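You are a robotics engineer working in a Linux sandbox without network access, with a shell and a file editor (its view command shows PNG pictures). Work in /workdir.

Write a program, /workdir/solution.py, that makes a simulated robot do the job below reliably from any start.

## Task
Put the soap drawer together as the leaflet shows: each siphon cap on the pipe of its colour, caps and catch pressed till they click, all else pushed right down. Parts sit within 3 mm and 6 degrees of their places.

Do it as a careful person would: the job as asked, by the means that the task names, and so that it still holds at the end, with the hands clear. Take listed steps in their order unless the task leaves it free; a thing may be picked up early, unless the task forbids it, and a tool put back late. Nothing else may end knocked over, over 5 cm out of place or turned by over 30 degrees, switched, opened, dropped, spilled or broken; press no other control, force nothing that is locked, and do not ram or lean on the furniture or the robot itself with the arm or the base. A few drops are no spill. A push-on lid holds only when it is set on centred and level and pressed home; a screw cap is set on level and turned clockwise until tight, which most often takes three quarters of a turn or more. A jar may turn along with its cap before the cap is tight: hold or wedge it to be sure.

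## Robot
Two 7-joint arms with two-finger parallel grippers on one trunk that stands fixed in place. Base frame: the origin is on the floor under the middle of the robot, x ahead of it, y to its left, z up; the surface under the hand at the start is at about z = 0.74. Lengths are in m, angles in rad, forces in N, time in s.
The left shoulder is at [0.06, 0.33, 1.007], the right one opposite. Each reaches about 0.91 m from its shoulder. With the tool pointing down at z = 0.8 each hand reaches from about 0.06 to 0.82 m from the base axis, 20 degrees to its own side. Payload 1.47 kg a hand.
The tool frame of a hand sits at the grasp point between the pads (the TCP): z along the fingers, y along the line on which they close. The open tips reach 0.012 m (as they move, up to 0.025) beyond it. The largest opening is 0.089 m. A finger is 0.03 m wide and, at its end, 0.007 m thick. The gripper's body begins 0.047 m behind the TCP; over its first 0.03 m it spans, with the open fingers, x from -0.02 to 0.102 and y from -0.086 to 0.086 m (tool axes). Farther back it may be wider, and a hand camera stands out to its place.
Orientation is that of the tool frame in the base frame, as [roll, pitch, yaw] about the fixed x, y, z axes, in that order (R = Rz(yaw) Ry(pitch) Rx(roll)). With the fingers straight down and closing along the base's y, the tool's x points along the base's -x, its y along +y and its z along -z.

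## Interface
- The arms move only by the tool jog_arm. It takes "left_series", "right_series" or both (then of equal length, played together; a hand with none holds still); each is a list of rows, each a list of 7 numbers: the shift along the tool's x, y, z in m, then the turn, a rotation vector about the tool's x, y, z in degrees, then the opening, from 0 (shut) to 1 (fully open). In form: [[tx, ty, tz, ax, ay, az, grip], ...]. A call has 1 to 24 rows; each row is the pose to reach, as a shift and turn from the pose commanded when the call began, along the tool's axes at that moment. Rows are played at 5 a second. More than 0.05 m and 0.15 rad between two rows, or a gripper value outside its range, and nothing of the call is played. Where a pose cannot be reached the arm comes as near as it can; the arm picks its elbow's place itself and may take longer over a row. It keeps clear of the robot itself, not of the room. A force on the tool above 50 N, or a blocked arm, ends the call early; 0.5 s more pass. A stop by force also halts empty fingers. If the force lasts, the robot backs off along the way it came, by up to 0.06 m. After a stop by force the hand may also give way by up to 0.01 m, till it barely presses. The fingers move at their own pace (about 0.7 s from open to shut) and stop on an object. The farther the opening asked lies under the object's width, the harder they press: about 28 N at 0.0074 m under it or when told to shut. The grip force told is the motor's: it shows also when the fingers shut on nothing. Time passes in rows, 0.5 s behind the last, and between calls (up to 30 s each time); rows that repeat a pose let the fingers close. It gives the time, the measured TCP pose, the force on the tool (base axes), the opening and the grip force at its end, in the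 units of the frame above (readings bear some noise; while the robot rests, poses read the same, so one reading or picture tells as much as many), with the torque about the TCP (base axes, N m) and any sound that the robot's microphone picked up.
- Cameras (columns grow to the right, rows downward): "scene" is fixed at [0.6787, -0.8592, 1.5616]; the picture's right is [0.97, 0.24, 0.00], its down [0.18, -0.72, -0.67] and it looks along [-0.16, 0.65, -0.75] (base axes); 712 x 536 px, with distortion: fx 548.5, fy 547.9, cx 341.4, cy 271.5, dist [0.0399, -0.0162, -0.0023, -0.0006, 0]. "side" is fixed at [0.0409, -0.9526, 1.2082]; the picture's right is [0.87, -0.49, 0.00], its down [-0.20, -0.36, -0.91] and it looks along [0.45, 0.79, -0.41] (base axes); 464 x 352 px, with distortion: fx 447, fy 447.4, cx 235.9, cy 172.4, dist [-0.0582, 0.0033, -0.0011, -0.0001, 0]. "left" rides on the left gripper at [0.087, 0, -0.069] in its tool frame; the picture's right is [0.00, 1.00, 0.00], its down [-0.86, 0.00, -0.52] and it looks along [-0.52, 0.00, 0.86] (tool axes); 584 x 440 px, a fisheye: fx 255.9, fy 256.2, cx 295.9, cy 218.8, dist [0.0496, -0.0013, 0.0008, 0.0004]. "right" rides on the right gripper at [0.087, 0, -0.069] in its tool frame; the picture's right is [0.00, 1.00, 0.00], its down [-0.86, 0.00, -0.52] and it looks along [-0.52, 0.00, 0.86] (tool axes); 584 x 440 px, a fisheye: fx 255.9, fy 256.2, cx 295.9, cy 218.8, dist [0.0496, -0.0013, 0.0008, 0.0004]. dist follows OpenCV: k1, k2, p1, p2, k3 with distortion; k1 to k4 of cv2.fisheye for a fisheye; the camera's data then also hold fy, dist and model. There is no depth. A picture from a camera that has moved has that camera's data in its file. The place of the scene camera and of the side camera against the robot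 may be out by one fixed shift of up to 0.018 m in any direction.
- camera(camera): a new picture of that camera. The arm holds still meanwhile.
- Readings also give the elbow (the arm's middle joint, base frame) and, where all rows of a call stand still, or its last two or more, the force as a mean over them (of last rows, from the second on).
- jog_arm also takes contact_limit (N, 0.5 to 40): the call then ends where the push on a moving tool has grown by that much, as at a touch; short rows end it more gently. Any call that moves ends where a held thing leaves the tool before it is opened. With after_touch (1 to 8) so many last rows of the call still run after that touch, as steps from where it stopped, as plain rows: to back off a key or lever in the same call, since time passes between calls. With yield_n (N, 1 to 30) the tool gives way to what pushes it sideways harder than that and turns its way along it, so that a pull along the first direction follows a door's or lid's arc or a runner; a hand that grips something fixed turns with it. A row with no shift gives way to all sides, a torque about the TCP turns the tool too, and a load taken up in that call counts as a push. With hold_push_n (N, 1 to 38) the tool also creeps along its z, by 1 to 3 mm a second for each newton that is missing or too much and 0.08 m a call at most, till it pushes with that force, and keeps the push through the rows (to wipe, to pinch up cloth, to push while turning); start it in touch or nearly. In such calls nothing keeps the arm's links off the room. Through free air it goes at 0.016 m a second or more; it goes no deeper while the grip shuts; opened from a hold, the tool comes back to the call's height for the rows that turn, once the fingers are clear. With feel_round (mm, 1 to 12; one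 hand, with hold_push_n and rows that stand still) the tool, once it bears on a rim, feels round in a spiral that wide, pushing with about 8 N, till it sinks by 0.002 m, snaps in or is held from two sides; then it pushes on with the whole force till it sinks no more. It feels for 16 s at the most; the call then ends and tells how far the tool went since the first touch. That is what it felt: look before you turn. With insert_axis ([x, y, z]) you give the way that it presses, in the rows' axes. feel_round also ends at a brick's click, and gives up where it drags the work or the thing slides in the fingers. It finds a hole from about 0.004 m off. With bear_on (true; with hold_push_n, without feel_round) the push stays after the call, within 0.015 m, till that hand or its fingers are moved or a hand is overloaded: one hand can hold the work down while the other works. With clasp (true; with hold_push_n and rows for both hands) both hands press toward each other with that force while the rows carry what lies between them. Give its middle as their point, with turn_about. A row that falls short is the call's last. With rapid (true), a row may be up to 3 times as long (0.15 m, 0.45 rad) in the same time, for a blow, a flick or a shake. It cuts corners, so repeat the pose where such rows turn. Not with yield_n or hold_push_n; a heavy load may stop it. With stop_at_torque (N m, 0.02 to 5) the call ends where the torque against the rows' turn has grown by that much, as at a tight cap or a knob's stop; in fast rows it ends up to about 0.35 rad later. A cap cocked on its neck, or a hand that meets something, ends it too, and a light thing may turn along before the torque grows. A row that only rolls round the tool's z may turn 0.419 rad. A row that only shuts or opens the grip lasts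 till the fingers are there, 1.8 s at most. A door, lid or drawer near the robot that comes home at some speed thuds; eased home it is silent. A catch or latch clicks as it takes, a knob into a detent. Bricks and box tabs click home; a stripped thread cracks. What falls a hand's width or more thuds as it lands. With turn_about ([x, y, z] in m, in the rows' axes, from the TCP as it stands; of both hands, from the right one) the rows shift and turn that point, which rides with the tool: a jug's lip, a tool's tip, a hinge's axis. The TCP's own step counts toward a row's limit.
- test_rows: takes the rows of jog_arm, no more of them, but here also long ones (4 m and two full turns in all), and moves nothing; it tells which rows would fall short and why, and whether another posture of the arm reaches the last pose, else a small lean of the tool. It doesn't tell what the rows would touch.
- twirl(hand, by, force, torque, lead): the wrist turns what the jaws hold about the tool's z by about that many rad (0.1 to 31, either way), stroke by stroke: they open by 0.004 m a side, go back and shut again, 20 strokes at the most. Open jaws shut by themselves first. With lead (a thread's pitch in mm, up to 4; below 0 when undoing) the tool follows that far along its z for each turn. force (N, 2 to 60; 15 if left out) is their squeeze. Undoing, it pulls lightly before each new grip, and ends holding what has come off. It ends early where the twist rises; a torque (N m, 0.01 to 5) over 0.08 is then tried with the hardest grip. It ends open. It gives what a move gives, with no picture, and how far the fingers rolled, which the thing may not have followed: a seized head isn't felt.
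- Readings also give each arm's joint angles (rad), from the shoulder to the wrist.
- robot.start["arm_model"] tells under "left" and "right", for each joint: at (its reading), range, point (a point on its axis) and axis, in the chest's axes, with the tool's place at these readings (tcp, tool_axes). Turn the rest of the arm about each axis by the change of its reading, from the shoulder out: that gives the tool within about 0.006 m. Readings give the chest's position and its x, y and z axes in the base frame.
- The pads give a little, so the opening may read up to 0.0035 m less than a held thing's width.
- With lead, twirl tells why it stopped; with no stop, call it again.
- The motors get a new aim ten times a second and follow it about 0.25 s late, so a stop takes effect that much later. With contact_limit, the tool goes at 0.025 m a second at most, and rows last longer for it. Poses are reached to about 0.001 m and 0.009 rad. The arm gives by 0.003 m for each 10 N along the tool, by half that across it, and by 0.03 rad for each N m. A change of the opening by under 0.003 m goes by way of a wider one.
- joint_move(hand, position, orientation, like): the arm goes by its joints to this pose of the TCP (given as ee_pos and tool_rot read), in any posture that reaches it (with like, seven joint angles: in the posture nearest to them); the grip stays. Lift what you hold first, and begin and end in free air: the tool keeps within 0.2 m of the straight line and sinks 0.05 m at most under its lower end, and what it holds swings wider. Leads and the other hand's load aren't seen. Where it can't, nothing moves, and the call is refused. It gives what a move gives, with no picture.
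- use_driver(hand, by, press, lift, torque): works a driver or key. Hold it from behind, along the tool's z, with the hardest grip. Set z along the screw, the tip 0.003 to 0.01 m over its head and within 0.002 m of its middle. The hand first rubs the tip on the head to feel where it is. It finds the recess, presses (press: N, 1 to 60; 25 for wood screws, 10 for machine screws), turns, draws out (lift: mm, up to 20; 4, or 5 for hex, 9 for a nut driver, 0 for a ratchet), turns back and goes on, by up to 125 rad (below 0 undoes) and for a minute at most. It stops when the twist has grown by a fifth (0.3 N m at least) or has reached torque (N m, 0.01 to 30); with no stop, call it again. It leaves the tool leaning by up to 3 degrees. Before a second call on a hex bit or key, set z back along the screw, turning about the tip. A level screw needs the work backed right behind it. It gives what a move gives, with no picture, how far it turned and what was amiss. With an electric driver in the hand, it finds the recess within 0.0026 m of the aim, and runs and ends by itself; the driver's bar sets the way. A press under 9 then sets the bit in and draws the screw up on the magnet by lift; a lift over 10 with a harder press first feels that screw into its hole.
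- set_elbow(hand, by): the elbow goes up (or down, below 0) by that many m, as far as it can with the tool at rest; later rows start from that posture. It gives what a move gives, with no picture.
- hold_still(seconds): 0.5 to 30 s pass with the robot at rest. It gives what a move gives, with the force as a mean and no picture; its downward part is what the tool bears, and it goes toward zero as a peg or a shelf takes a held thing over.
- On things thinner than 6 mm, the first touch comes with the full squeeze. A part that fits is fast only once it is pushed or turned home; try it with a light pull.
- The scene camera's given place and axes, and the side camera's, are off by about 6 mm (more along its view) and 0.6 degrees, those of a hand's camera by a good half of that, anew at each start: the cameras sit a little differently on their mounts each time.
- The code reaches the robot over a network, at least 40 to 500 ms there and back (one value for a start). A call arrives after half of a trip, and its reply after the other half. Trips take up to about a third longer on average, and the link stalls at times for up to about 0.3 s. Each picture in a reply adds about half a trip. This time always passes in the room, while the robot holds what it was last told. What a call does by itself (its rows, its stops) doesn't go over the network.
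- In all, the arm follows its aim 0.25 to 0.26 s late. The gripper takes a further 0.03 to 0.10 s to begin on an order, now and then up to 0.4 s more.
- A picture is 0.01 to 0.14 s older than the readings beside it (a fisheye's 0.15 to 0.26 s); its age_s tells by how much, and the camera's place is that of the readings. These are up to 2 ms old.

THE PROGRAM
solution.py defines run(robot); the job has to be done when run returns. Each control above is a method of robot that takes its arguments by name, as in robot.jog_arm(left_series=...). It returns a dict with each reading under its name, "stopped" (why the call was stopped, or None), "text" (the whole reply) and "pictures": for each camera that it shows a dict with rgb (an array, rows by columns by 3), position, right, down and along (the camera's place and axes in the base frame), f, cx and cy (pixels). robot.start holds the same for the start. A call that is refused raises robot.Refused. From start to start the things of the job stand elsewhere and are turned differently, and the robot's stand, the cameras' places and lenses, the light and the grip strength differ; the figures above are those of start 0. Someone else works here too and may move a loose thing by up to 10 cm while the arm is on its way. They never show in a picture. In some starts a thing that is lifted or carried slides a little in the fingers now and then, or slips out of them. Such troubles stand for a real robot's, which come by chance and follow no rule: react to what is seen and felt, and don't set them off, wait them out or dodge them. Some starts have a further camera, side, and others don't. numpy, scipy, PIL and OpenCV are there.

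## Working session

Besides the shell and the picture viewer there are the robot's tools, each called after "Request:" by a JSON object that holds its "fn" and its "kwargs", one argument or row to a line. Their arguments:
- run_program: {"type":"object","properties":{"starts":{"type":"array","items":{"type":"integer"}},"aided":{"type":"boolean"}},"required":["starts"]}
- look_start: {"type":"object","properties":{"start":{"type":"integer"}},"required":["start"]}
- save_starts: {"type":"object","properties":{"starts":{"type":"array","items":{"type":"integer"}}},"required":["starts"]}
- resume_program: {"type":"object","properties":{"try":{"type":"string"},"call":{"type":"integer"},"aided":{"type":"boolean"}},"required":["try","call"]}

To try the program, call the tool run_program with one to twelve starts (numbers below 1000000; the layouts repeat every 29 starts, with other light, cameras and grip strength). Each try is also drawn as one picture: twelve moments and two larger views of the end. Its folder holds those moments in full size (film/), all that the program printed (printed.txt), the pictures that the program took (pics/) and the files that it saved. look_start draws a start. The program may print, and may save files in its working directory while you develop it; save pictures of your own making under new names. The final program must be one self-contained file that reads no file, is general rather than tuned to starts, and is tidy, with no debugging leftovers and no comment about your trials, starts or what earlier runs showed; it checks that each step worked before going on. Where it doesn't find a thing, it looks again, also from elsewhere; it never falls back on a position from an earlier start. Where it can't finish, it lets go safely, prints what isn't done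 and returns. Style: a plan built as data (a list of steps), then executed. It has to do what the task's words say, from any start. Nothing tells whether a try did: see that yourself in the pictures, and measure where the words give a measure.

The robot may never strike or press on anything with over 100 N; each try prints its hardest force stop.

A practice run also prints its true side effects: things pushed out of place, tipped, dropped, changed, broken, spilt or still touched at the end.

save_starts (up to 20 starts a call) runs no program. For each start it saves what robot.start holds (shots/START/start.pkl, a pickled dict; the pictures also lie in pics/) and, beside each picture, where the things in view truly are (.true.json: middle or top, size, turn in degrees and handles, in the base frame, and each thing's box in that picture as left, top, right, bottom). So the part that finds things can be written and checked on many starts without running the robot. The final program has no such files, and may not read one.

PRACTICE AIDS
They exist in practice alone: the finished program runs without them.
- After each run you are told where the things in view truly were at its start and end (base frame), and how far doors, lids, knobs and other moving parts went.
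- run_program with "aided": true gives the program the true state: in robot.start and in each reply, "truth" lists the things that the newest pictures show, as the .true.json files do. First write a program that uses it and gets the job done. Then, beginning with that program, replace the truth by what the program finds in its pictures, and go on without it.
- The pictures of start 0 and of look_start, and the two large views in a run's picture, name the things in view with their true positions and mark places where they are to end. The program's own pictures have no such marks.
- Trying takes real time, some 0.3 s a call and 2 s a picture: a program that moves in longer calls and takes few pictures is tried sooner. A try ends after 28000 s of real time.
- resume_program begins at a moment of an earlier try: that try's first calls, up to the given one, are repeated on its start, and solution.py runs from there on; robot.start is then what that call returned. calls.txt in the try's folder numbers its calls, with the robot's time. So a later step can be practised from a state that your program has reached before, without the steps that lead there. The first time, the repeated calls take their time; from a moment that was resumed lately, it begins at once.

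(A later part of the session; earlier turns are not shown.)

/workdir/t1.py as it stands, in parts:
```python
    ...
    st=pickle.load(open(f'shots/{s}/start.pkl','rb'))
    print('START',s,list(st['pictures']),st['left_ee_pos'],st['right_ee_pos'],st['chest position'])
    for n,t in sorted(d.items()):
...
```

Request:
{"fn": "run_program", "kwargs": {
  "starts": [1],
  "aided": true
}}

```text
start 1: the program ran to its end; ended at 199 s after 135 calls; force stops 0; side effects: none; picture: runs/004_start1/film.png
truly, at the start (base frame, m): soap drawer shell middle [0.515, 0.066, 0.766], turned -99.0 degrees; long grey divider middle [0.617, 0.317, 0.752], turned -175.0 degrees; short orange divider middle [0.385, 0.32, 0.772], turned -83.0 degrees; green liquid gate middle [0.464, 0.33, 0.77], turned -83.0 degrees; purple gel cup middle [0.638, -0.173, 0.758], turned -57.0 degrees; black powder sieve middle [0.514, -0.24, 0.76], turned -168.0 degrees; teal softener cover middle [0.69, -0.353, 0.754], turned -99.0 degrees; white front panel middle [0.398, -0.232, 0.774], turned -99.0 degrees; blue siphon cap middle [0.413, -0.108, 0.756], turned 41.0 degrees; yellow siphon cap middle [0.537, -0.104, 0.756], turned -133.0 degrees; red release catch middle [0.679, 0.067, 0.754], turned 145.0 degrees; grey draining rack middle [0.473, 0.296, 0.752], turned -83.0 degrees; soap drawer leaflet middle [0.867, 0.061, 0.873], turned -89.0 degrees
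truly, at the end (base frame, m): soap drawer shell middle [0.515, 0.066, 0.766], turned -99.0 degrees; long grey divider middle [0.617, 0.317, 0.752], turned -175.0 degrees; short orange divider middle [0.385, 0.32, 0.772], turned -83.0 degrees; green liquid gate middle [0.464, 0.33, 0.77], turned -83.0 degrees; purple gel cup middle [0.638, -0.173, 0.758], turned -57.0 degrees; black powder sieve middle [0.514, -0.24, 0.76], turned -168.0 degrees; teal softener cover middle [0.69, -0.353, 0.754], turned -99.0 degrees; white front panel middle [0.398, -0.232, 0.774], turned -99.0 degrees; blue siphon cap middle [0.413, -0.108, 0.756], turned 41.0 degrees; yellow siphon cap middle [0.537, -0.104, 0.756], turned -133.0 degrees; red release catch middle [0.679, 0.067, 0.754], turned 145.0 degrees; soap drawer leaflet middle [0.867, 0.061, 0.873], turned -89.0 degrees; grey draining rack middle [0.473, 0.296, 0.752], turned -83.0 degrees
.45, -0.805, 2.058, -1.033, 2.161, -2.435]
left_elbow: [0.099, 0.6132, 1.0784]
r
STOP None [-0.0016 -0.0019 -0.0368] time: 124.8
left_ee_pos: [0.3998, 0.4476, 1.0532]
left_tool_rot: [3.137, -0.004, -3.14]
left_force: [0.0, -0.8, -0.8]
left_moment: [-0.01, -0.02, 0.03]
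left_opening: 0.089
left_grip_force: 0.0
left_joint angles: [1.576, -1.45, -0.806, 2.058, -1.033, 2.161, -2.435]
left_elbow: [0.099, 0.6132, 1.0784]
STOP None [-0.00290685  0.00233583  0.02057224] time: 132.2
left_ee_pos: [0.3998, 0.4478, 1.0531]
left_tool_rot: [3.137, -0.004, -3.14]
left_force: [0.5, 0.7, -0.3]
left_moment: [0.0, 0.01, 0.03]
left_opening: 0.089
left_grip_force: 0.2
left_joint angles: [1.574, -1.45, -0.806, 2.058, -1.033, 2.161, -2.435]
left_elbow: [0.099, 0.6132, 1.0784]
rig
STOP None [-0.00630685  0.00693583  0.04487224] time: 150.4
left_ee_pos: [0.3998, 0.4478, 1.0531]
left_tool_rot: [3.137, -0.004, -3.14]
left_force: [0.6, 0.2, -0.9]
left_moment: [-0.02, -0.01, -0.02]
left_opening: 0.089
left_grip_force: 0.1
left_joint angles: [1.574, -1.449, -0.806, 2.058, -1.033, 2.159, -2.436]
left_elbow: [0.0994, 0.6144, 1.077
STOP None [-0.01977833  0.0069      0.02731055] time: 159.4
left_ee_pos: [0.3997, 0.448, 1.0532]
left_tool_rot: [3.137, -0.004, -3.14]
left_force: [-0.6, -0.4, -0.3]
left_moment: [0.01, -0.01, -0.03]
left_opening: 0.089
left_grip_force: 0.1
left_joint angles: [1.573, -1.449, -0.806, 2.058, -1.033, 2.159, -2.436]
left_elbow: [0.0994, 0.6144, 1.077
STOP None [-0.0003  0.0001 -0.0444] time: 160.8
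left_ee_pos: [0.3998, 0.4477, 1.0532]
left_tool_rot: [3.137, -0.004, -3.14]
left_force: [-0.5, 0.1, -0.6]
left_moment: [-0.01, 0.03, -0.01]
left_opening: 0.089
left_grip_force: 0.1
left_joint angles: [1.574, -1.449, -0.806, 2.058, -1.031, 2.159, -2.436]
left_elbow: [0.0994, 0.6144, 1.077
STOP None [-0.00846172  0.0082284   0.0058071 ] time: 169.1
left_ee_pos: [0.3998, 0.4477, 1.0531]
left_tool_rot: [3.137, -0.004, -3.14]
left_force: [-0.6, 0.1, 0.2]
left_moment: [0.0, 0.01, -0.02]
left_opening: 0.089
left_grip_force: 0.1
left_joint angles: [1.573, -1.449, -0.806, 2.058, -1.031, 2.159, -2.436]
left_elbow: [0.0994, 0.6144, 1.0778]

STOP None [-0.00150685  0.00323583  0.01217224] time: 187.5
left_ee_pos: [0.3998, 0.4478, 1.0531]
left_tool_rot: [3.137, -0.004, -3.14]
left_force: [-1.4, -0.3, 0.9]
left_moment: [-0.02, 0.01, -0.01]
left_opening: 0.089
left_grip_force: 0.0
left_joint angles: [1.573, -1.449, -0.806, 2.058, -1.031, 2.157, -2.436]
left_elbow: [0.0973, 0.616, 1.077]
```

```bash
cd /workdir; cat > viz.py <<'E'
import numpy as np, cv2, pickle
def project(p,X):
    X=np.asarray(X,float); d=X-p['position']
    x=d@p['right']; y=d@p['down']; z=d@p['along']; k=p['dist']
    if p['model']=='fisheye':
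        r=np.hypot(x,y)+1e-12; t=np.arctan2(r,z); t2=t*t
        s=t*(1+t2*(k[0]+t2*(k[1]+t2*(k[2]+t2*k[3]))))/r; u=x*s; v=y*s
    else:
        a=x/z;b=y/z;r2=a*a+b*b; f=1+r2*(k[0]+r2*(k[1]+r2*k[4]))
        u=a*f+2*k[2]*a*b+k[3]*(r2+2*a*a); v=b*f+k[2]*(r2+2*b*b)+2*k[3]*a*b
    return np.stack([p['cx']+p['f']*u,p['cy']+p['fy']*v],-1)
def plane(p,o,ex,ey,w,h,res):
    a=(np.arange(int(w/res))+.5)*res-w/2; b=(np.arange(int(h/res))+.5)*res-h/2
    X=np.asarray(o)+a[None,:,None]*np.asarray(ex)+b[:,None,None]*np.asarray(ey)
    uv=project(p,X).astype(np.float32)
    return cv2.remap(p['rgb'],uv[...,0],uv[...,1],cv2.INTER_CUBIC)
def facing(p,c,w,h,res):
    d=np.asarray(c)-p['position']; d/=np.linalg.norm(d)
    ex=np.cross(d,[0,0,1.]) if abs(d[2])<0.97 else -p['right']; ex=ex-d*(ex@d); ex/=np.linalg.norm(ex); ey=np.cross(d,ex)
    return plane(p,c,ex,ey,w,h,res)
def sheet(ims,n,fn,lab=None):
    h=max(i.shape[0] for i in ims); w=max(i.shape[1] for i in ims); out=[]
    for k,i in enumerate(ims):
        o=np.zeros((h,w,3),np.uint8); o[:i.shape[0],:i.shape[1]]=i
        cv2.putText(o,str(lab[k] if lab else k),(4,16),0,0.55,(0,255,0),1); out.append(o)
    while len(out)%n: out.append(out[0]*0)
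    cv2.imwrite(fn,np.vstack([np.hstack(out[k:k+n]) for k in range(0,len(out),n)])[:,:,::-1])
E
python3 -c "
from viz import *
P=pickle.load(open('runs/004_start1/pics.pkl','rb'));print(len(P))
c=np.array([0.867,0.061,0.873]); up=np.array([0.589,0,0.808])
ims=[];i=0
for v in (0.07,-0.03,-0.11):
  for y in (0.11,0,-0.11):
    ims.append(plane(P[i],c+up*v+[0,y,0],[0,-1,0],-up,0.22,0.15,0.00034)); i+=1
sheet(ims,3,'v/a.png')
"
```

```text
56
```

View /workdir/v/a.png

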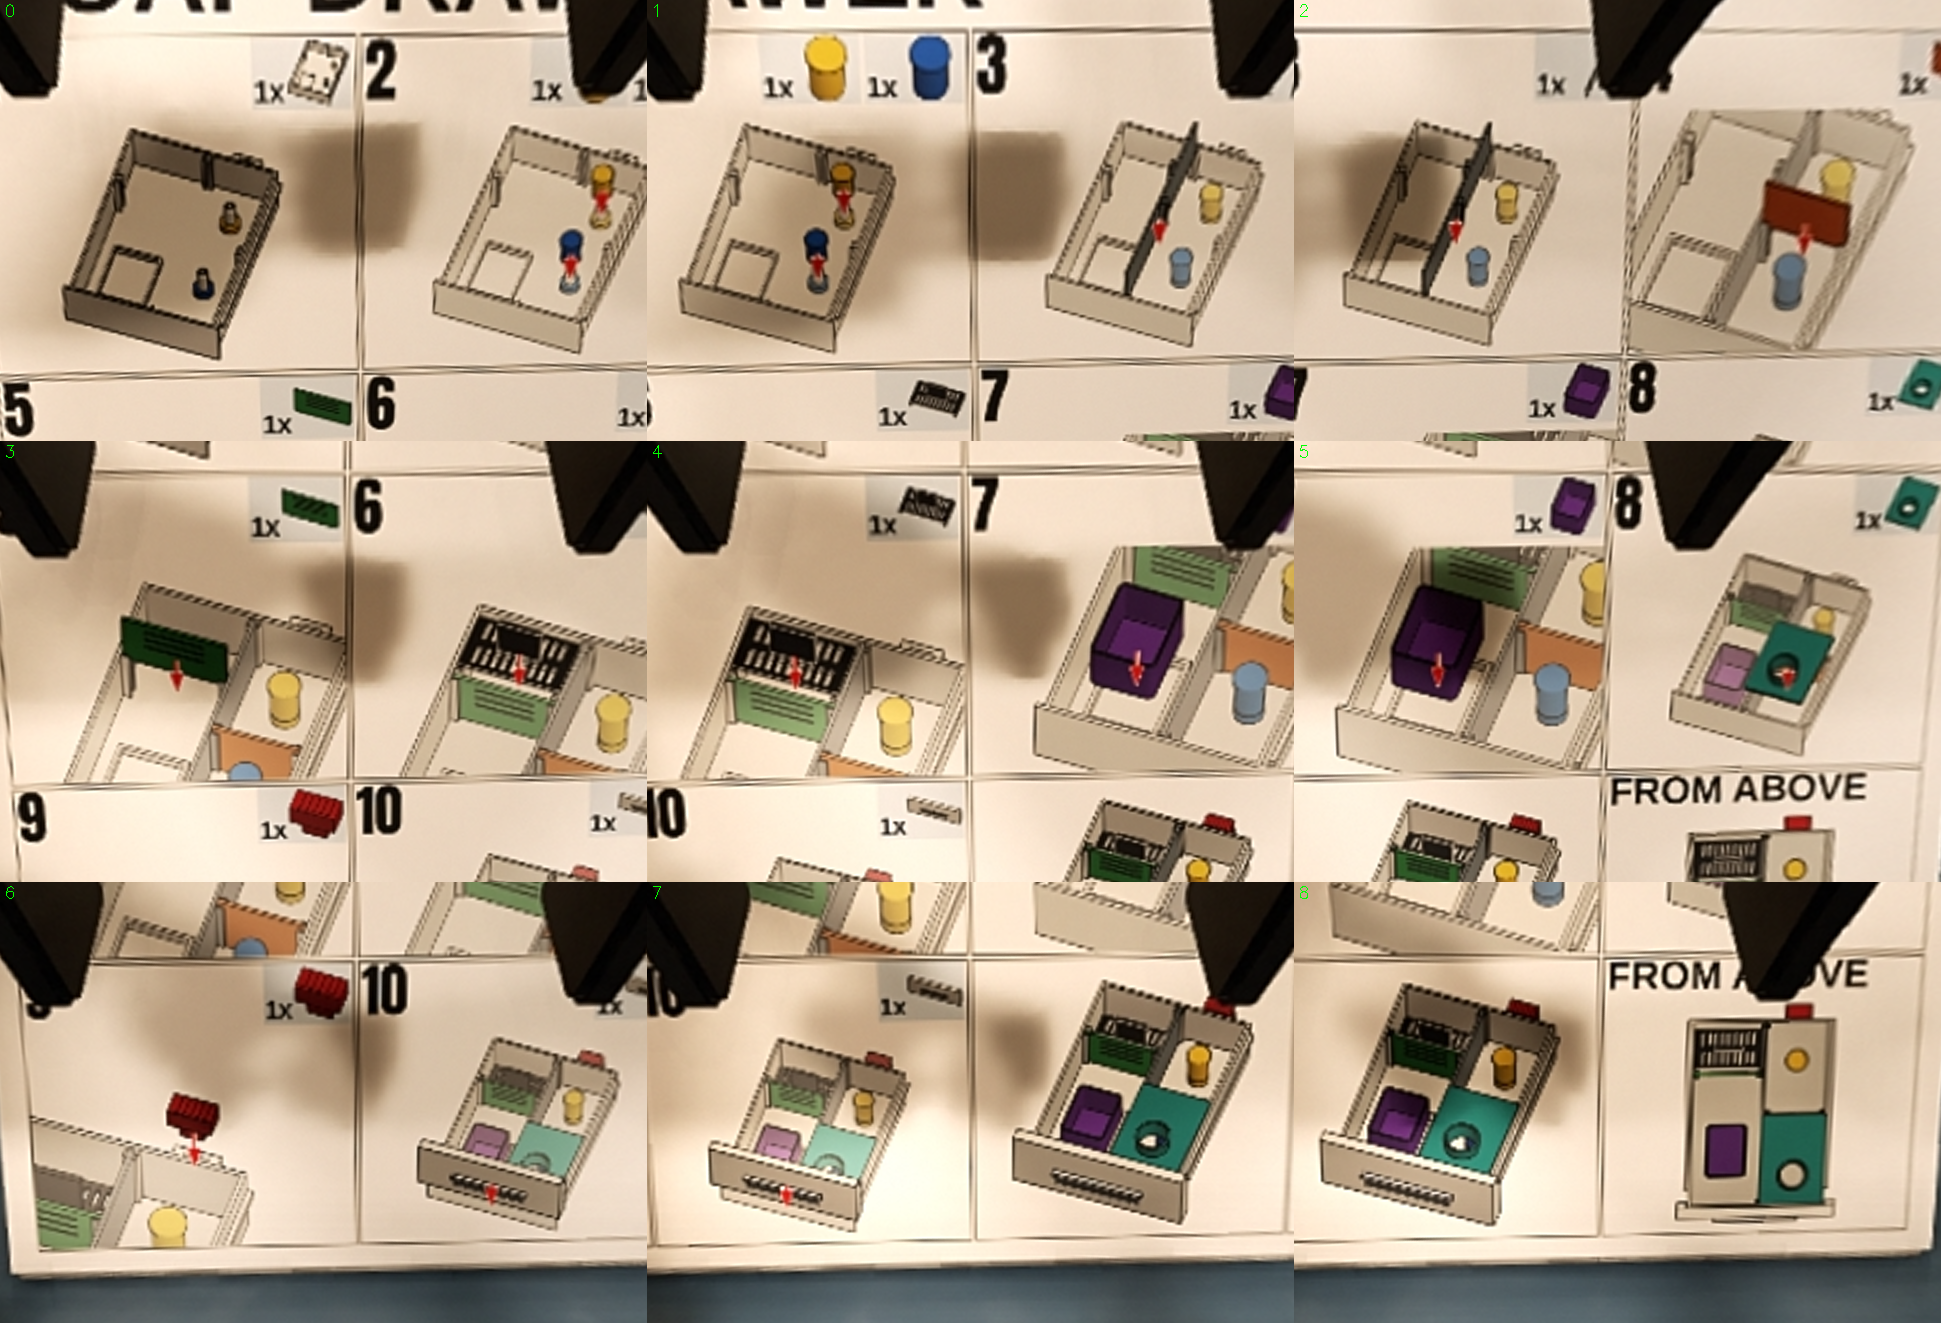

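```bash
cd /workdir; python3 -c "
from viz import *
P=pickle.load(open('runs/004_start1/pics.pkl','rb'))
sheet([P[i]['rgb'][:380] for i in range(9,24)][:12],3,'v/a.png',list(range(9,24)))
c=[0.515,0.066,0.766]
sheet([facing(P[i],c,0.3,0.24,0.00032) for i in (9,10,11,16)],2,'v/b.png',[9,10,11,16])
"; grep -a -o "STOP.*time: [0-9.]*" runs/004_start1/printed.txt | head -30; ls -la --time-style=full-iso runs/004_start1/pics | awk '{print $7,$9}' | sed -n '4,200p' | grep png | awk 'NR%6==0'
```

```text
STOP None [2.46988724e-05 9.09000000e-02 1.11371080e-04] time: 9.2
STOP None [0.00111132 0.0644     0.00054218] time: 14.7
STOP None [-0.00070232  0.0375     -0.00067941] time: 21.1
STOP None [-0.0152193   0.0233     -0.00107663] time: 37.5
STOP None [-0.0468283  -0.0225      0.00411045] time: 42.5
STOP None [-0.03489312  0.016755    0.00014   ] time: 52.0
STOP None [6.36068842e-02 1.57550027e-02 4.00000000e-05] time: 53.3
STOP None [-0.00308 -0.0251  -0.00936] time: 77.6
STOP None [-0.02751168  0.0051      0.00751062] time: 100.6
STOP None [-0.00450685  0.00643583  0.02537224] time: 113.5
STOP None [-0.01237833  0.0034      0.01991055] time: 123.5
STOP None [-0.0016 -0.0019 -0.0368] time: 124.8
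STOP None [-0.00290685  0.00233583  0.02057224] time: 132.2
STOP None [-0.00630685  0.00693583  0.04487224] time: 150.4
STOP None [-0.01977833  0.0069      0.02731055] time: 159.4
STOP None [-0.0003  0.0001 -0.0444] time: 160.8
STOP None [-0.00846172  0.0082284   0.0058071 ] time: 169.1
STOP None [-0.00150685  0.00323583  0.01217224] time: 187.5
00:00:00.000000000 006_left.png
00:00:00.000000000 020_left.png
00:00:00.000000000 036_left.png
00:00:00.000000000 050_left.png
00:00:00.000000000 065_left.png
00:00:00.000000000 080_left.png
00:00:00.000000000 099_right.png
00:00:00.000000000 120_right.png
00:00:00.000000000 141_right.png
00:00:00.000000000 162_right.png
```

View /workdir/v/a.png

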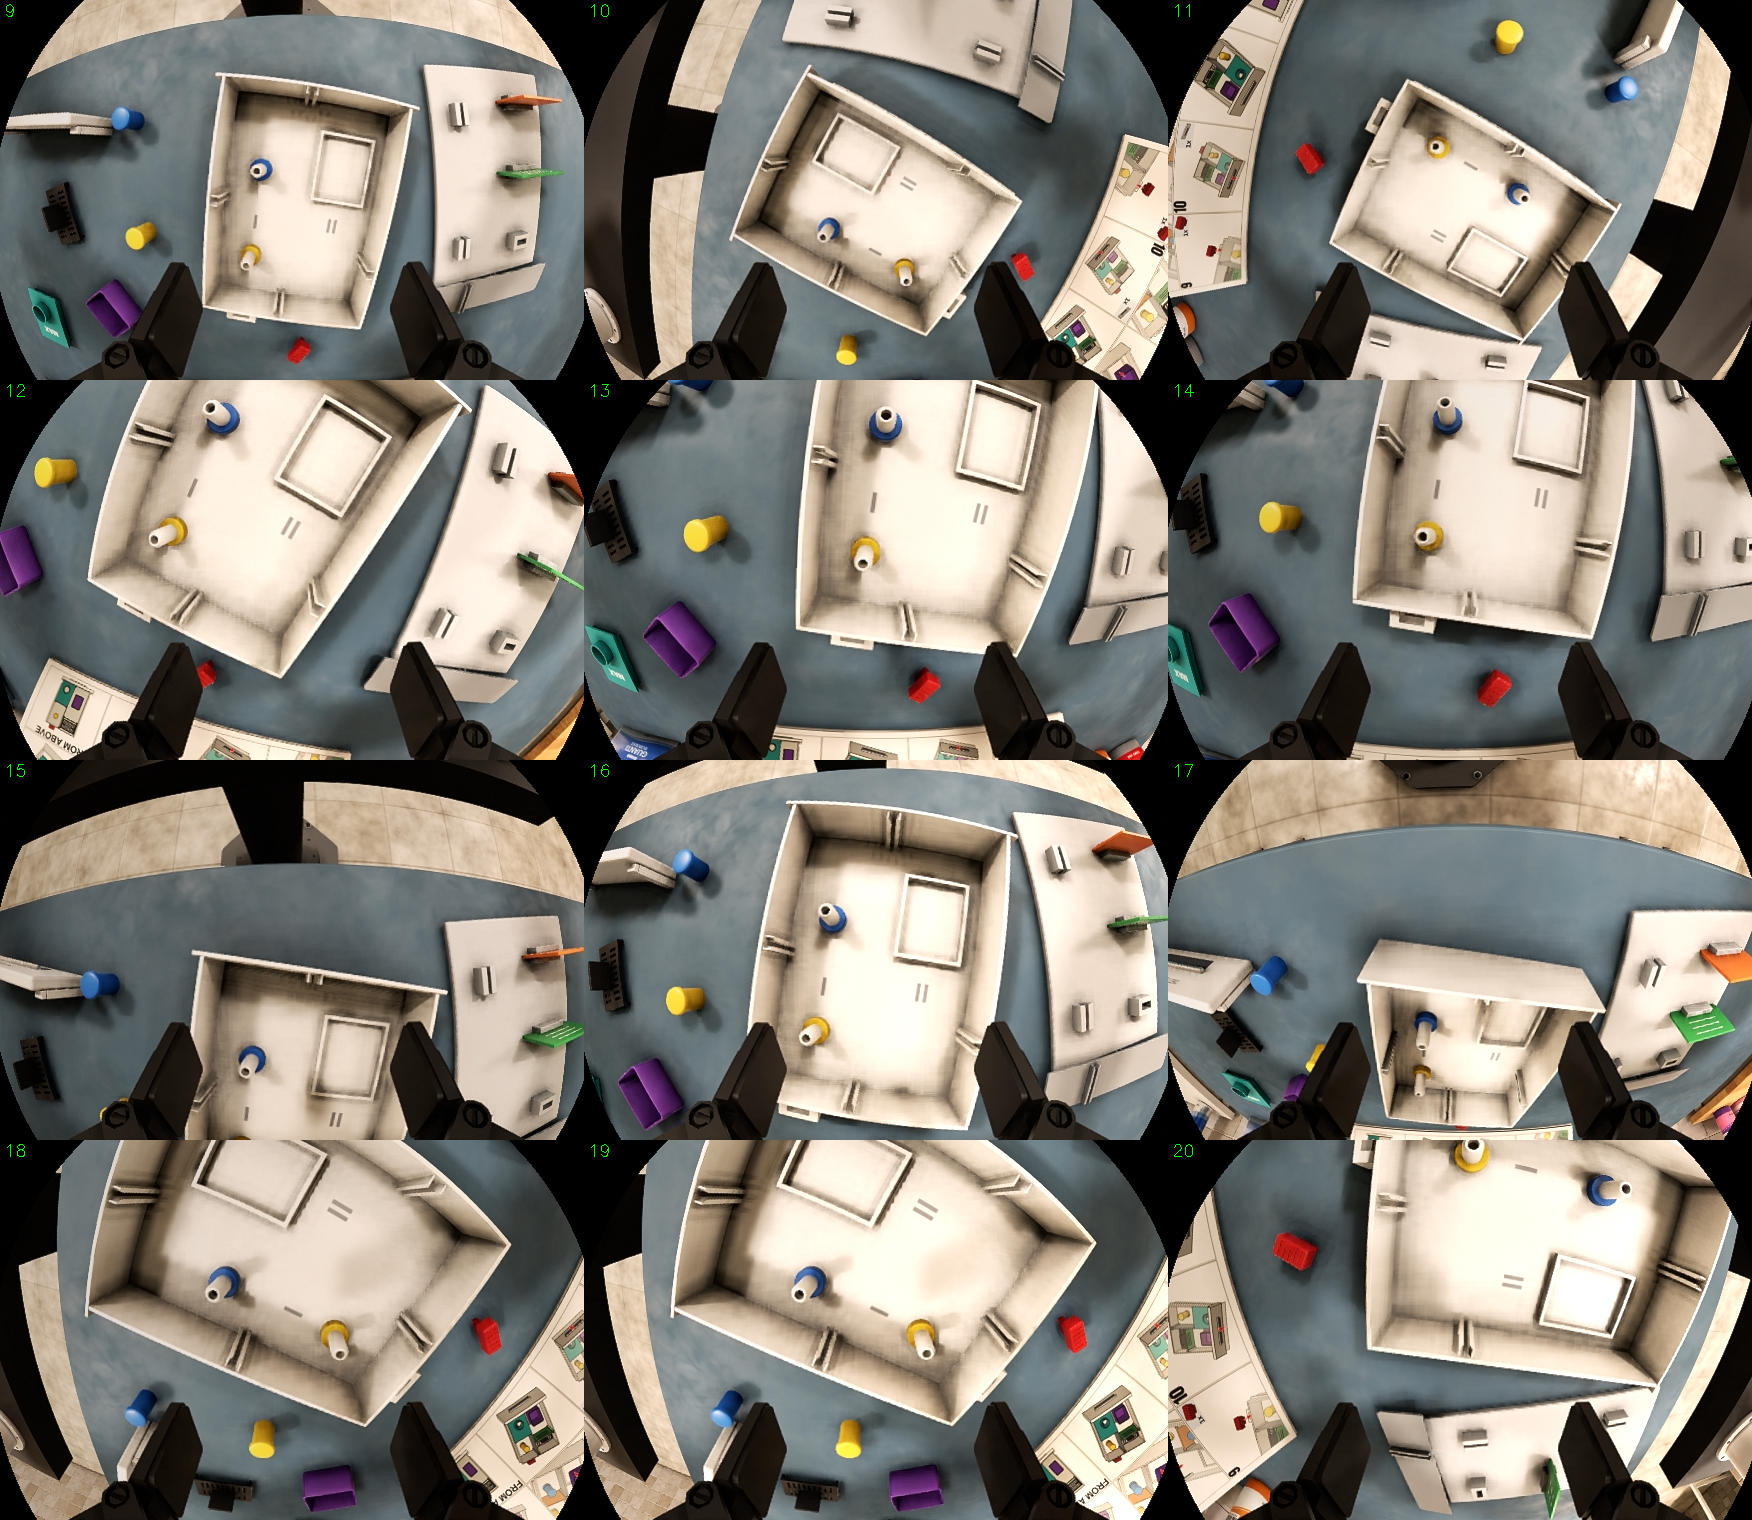

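View /workdir/v/b.png

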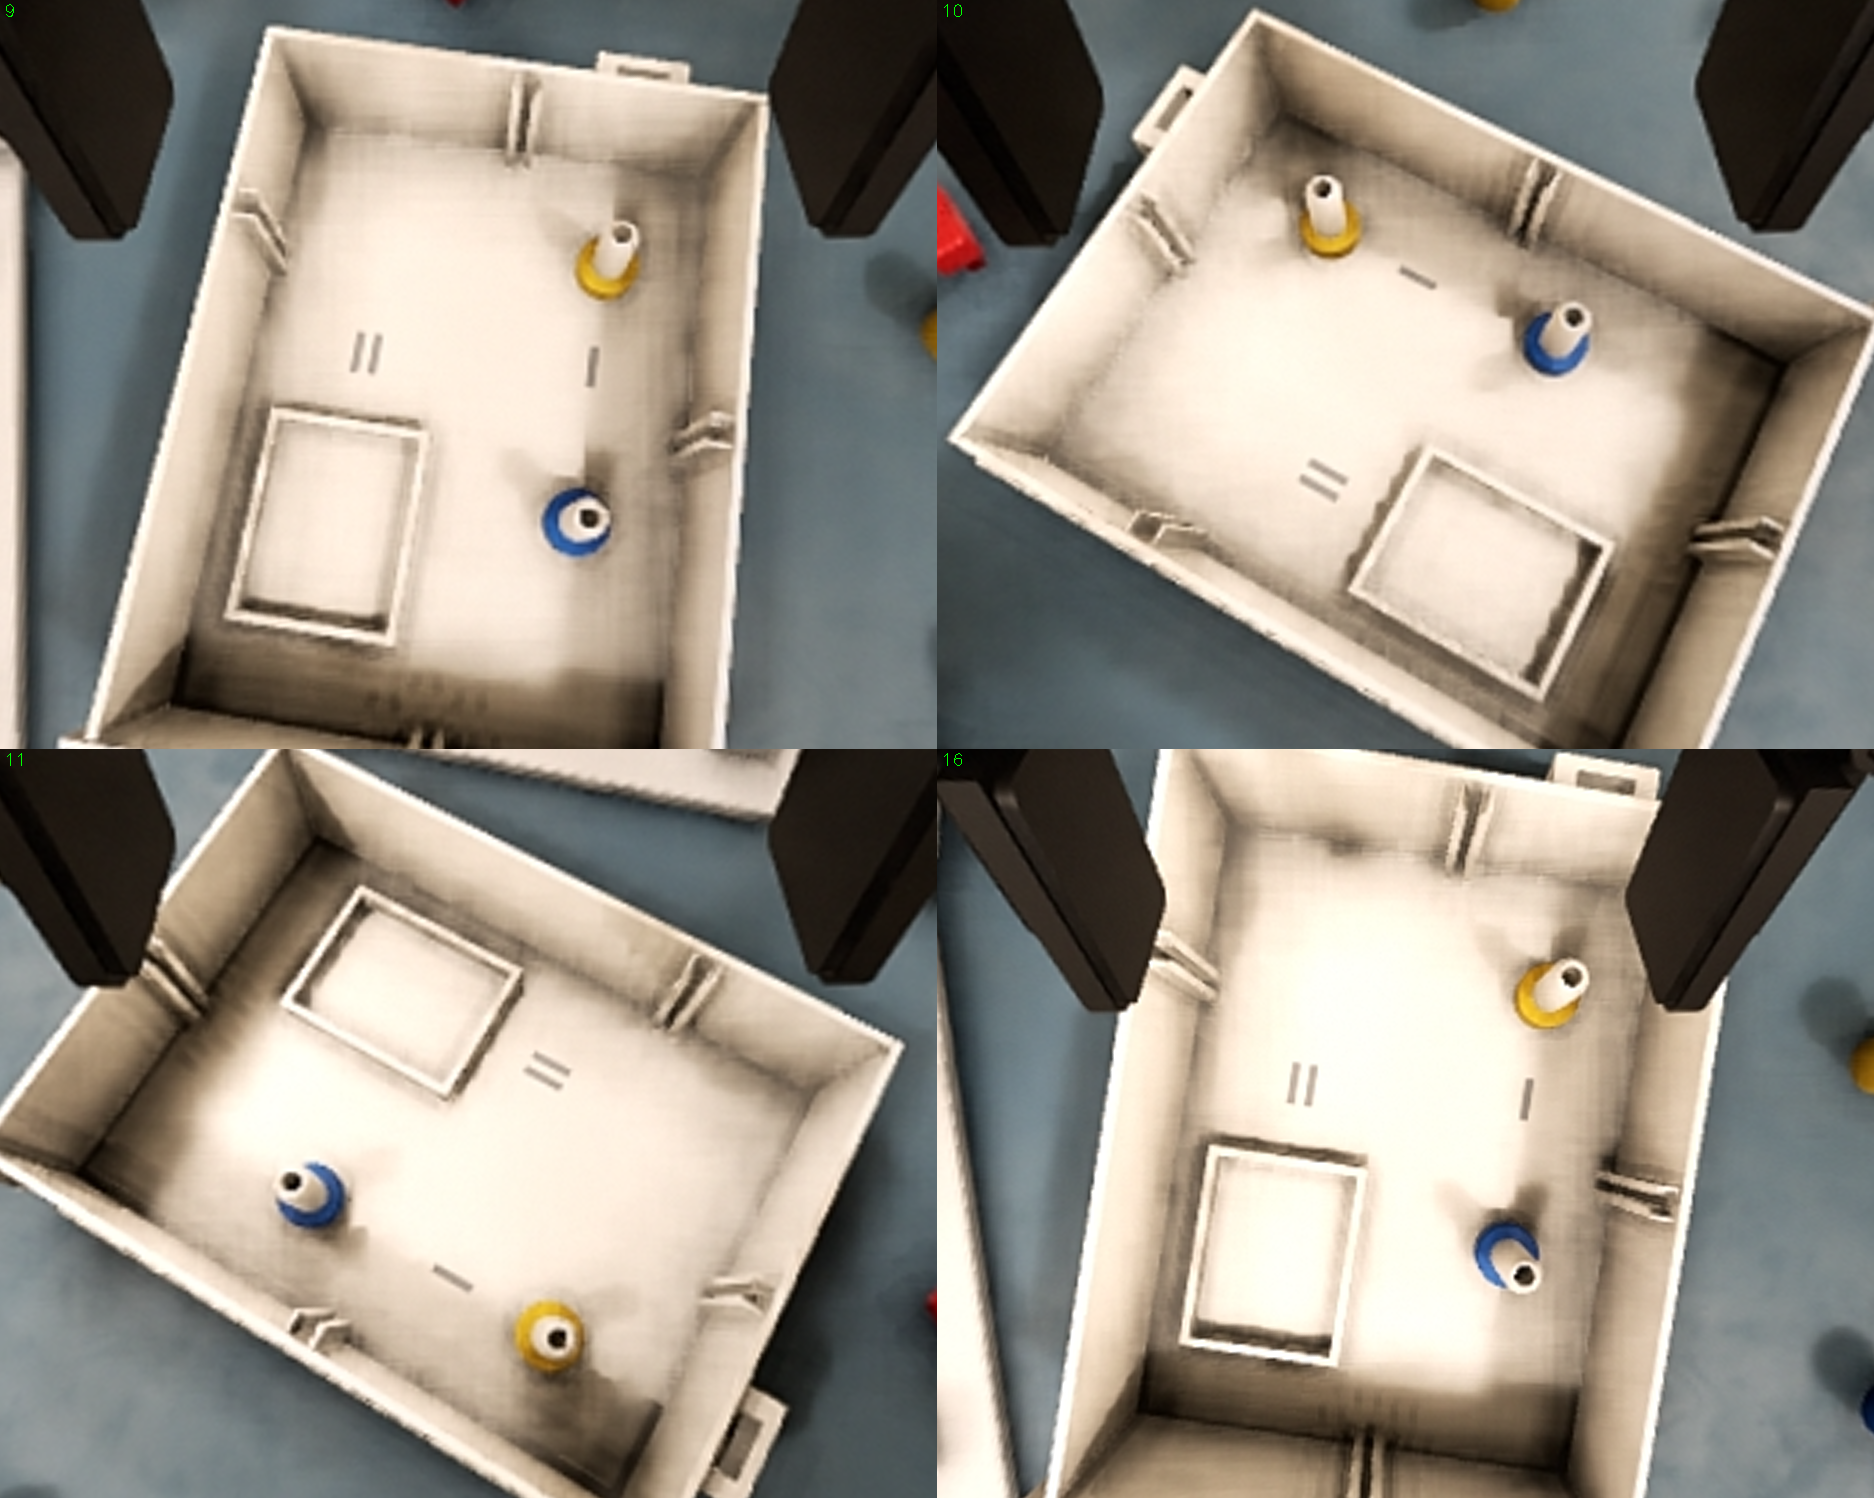

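```bash
cd /workdir; python3 -c "
from viz import *
P=pickle.load(open('runs/004_start1/pics.pkl','rb'))
C=[[0.617, 0.317, 0.752],[0.385, 0.32, 0.772],[0.464, 0.33, 0.77],[0.679, 0.067, 0.754]]
W=[.24,.11,.11,.06]
ims=[facing(P[24+3*k+j],C[k],W[k],W[k]*.66,W[k]/560) for k in range(4) for j in range(3)]
sheet(ims,3,'v/a.png',list(range(24,36)))
C=[[0.638, -0.173, 0.758],[0.514, -0.24, 0.76],[0.69, -0.353, 0.754],[0.398, -0.232, 0.774],[0.537, -0.104, 0.756]]
W=[.12,.12,.15,.24,.07]
ims=[facing(P[36+4*k+j],C[k],W[k],W[k]*.66,W[k]/460) for k in range(5) for j in range(4)]
sheet(ims,4,'v/b.png',list(range(36,56)))
"
```

```text
(no output)
```

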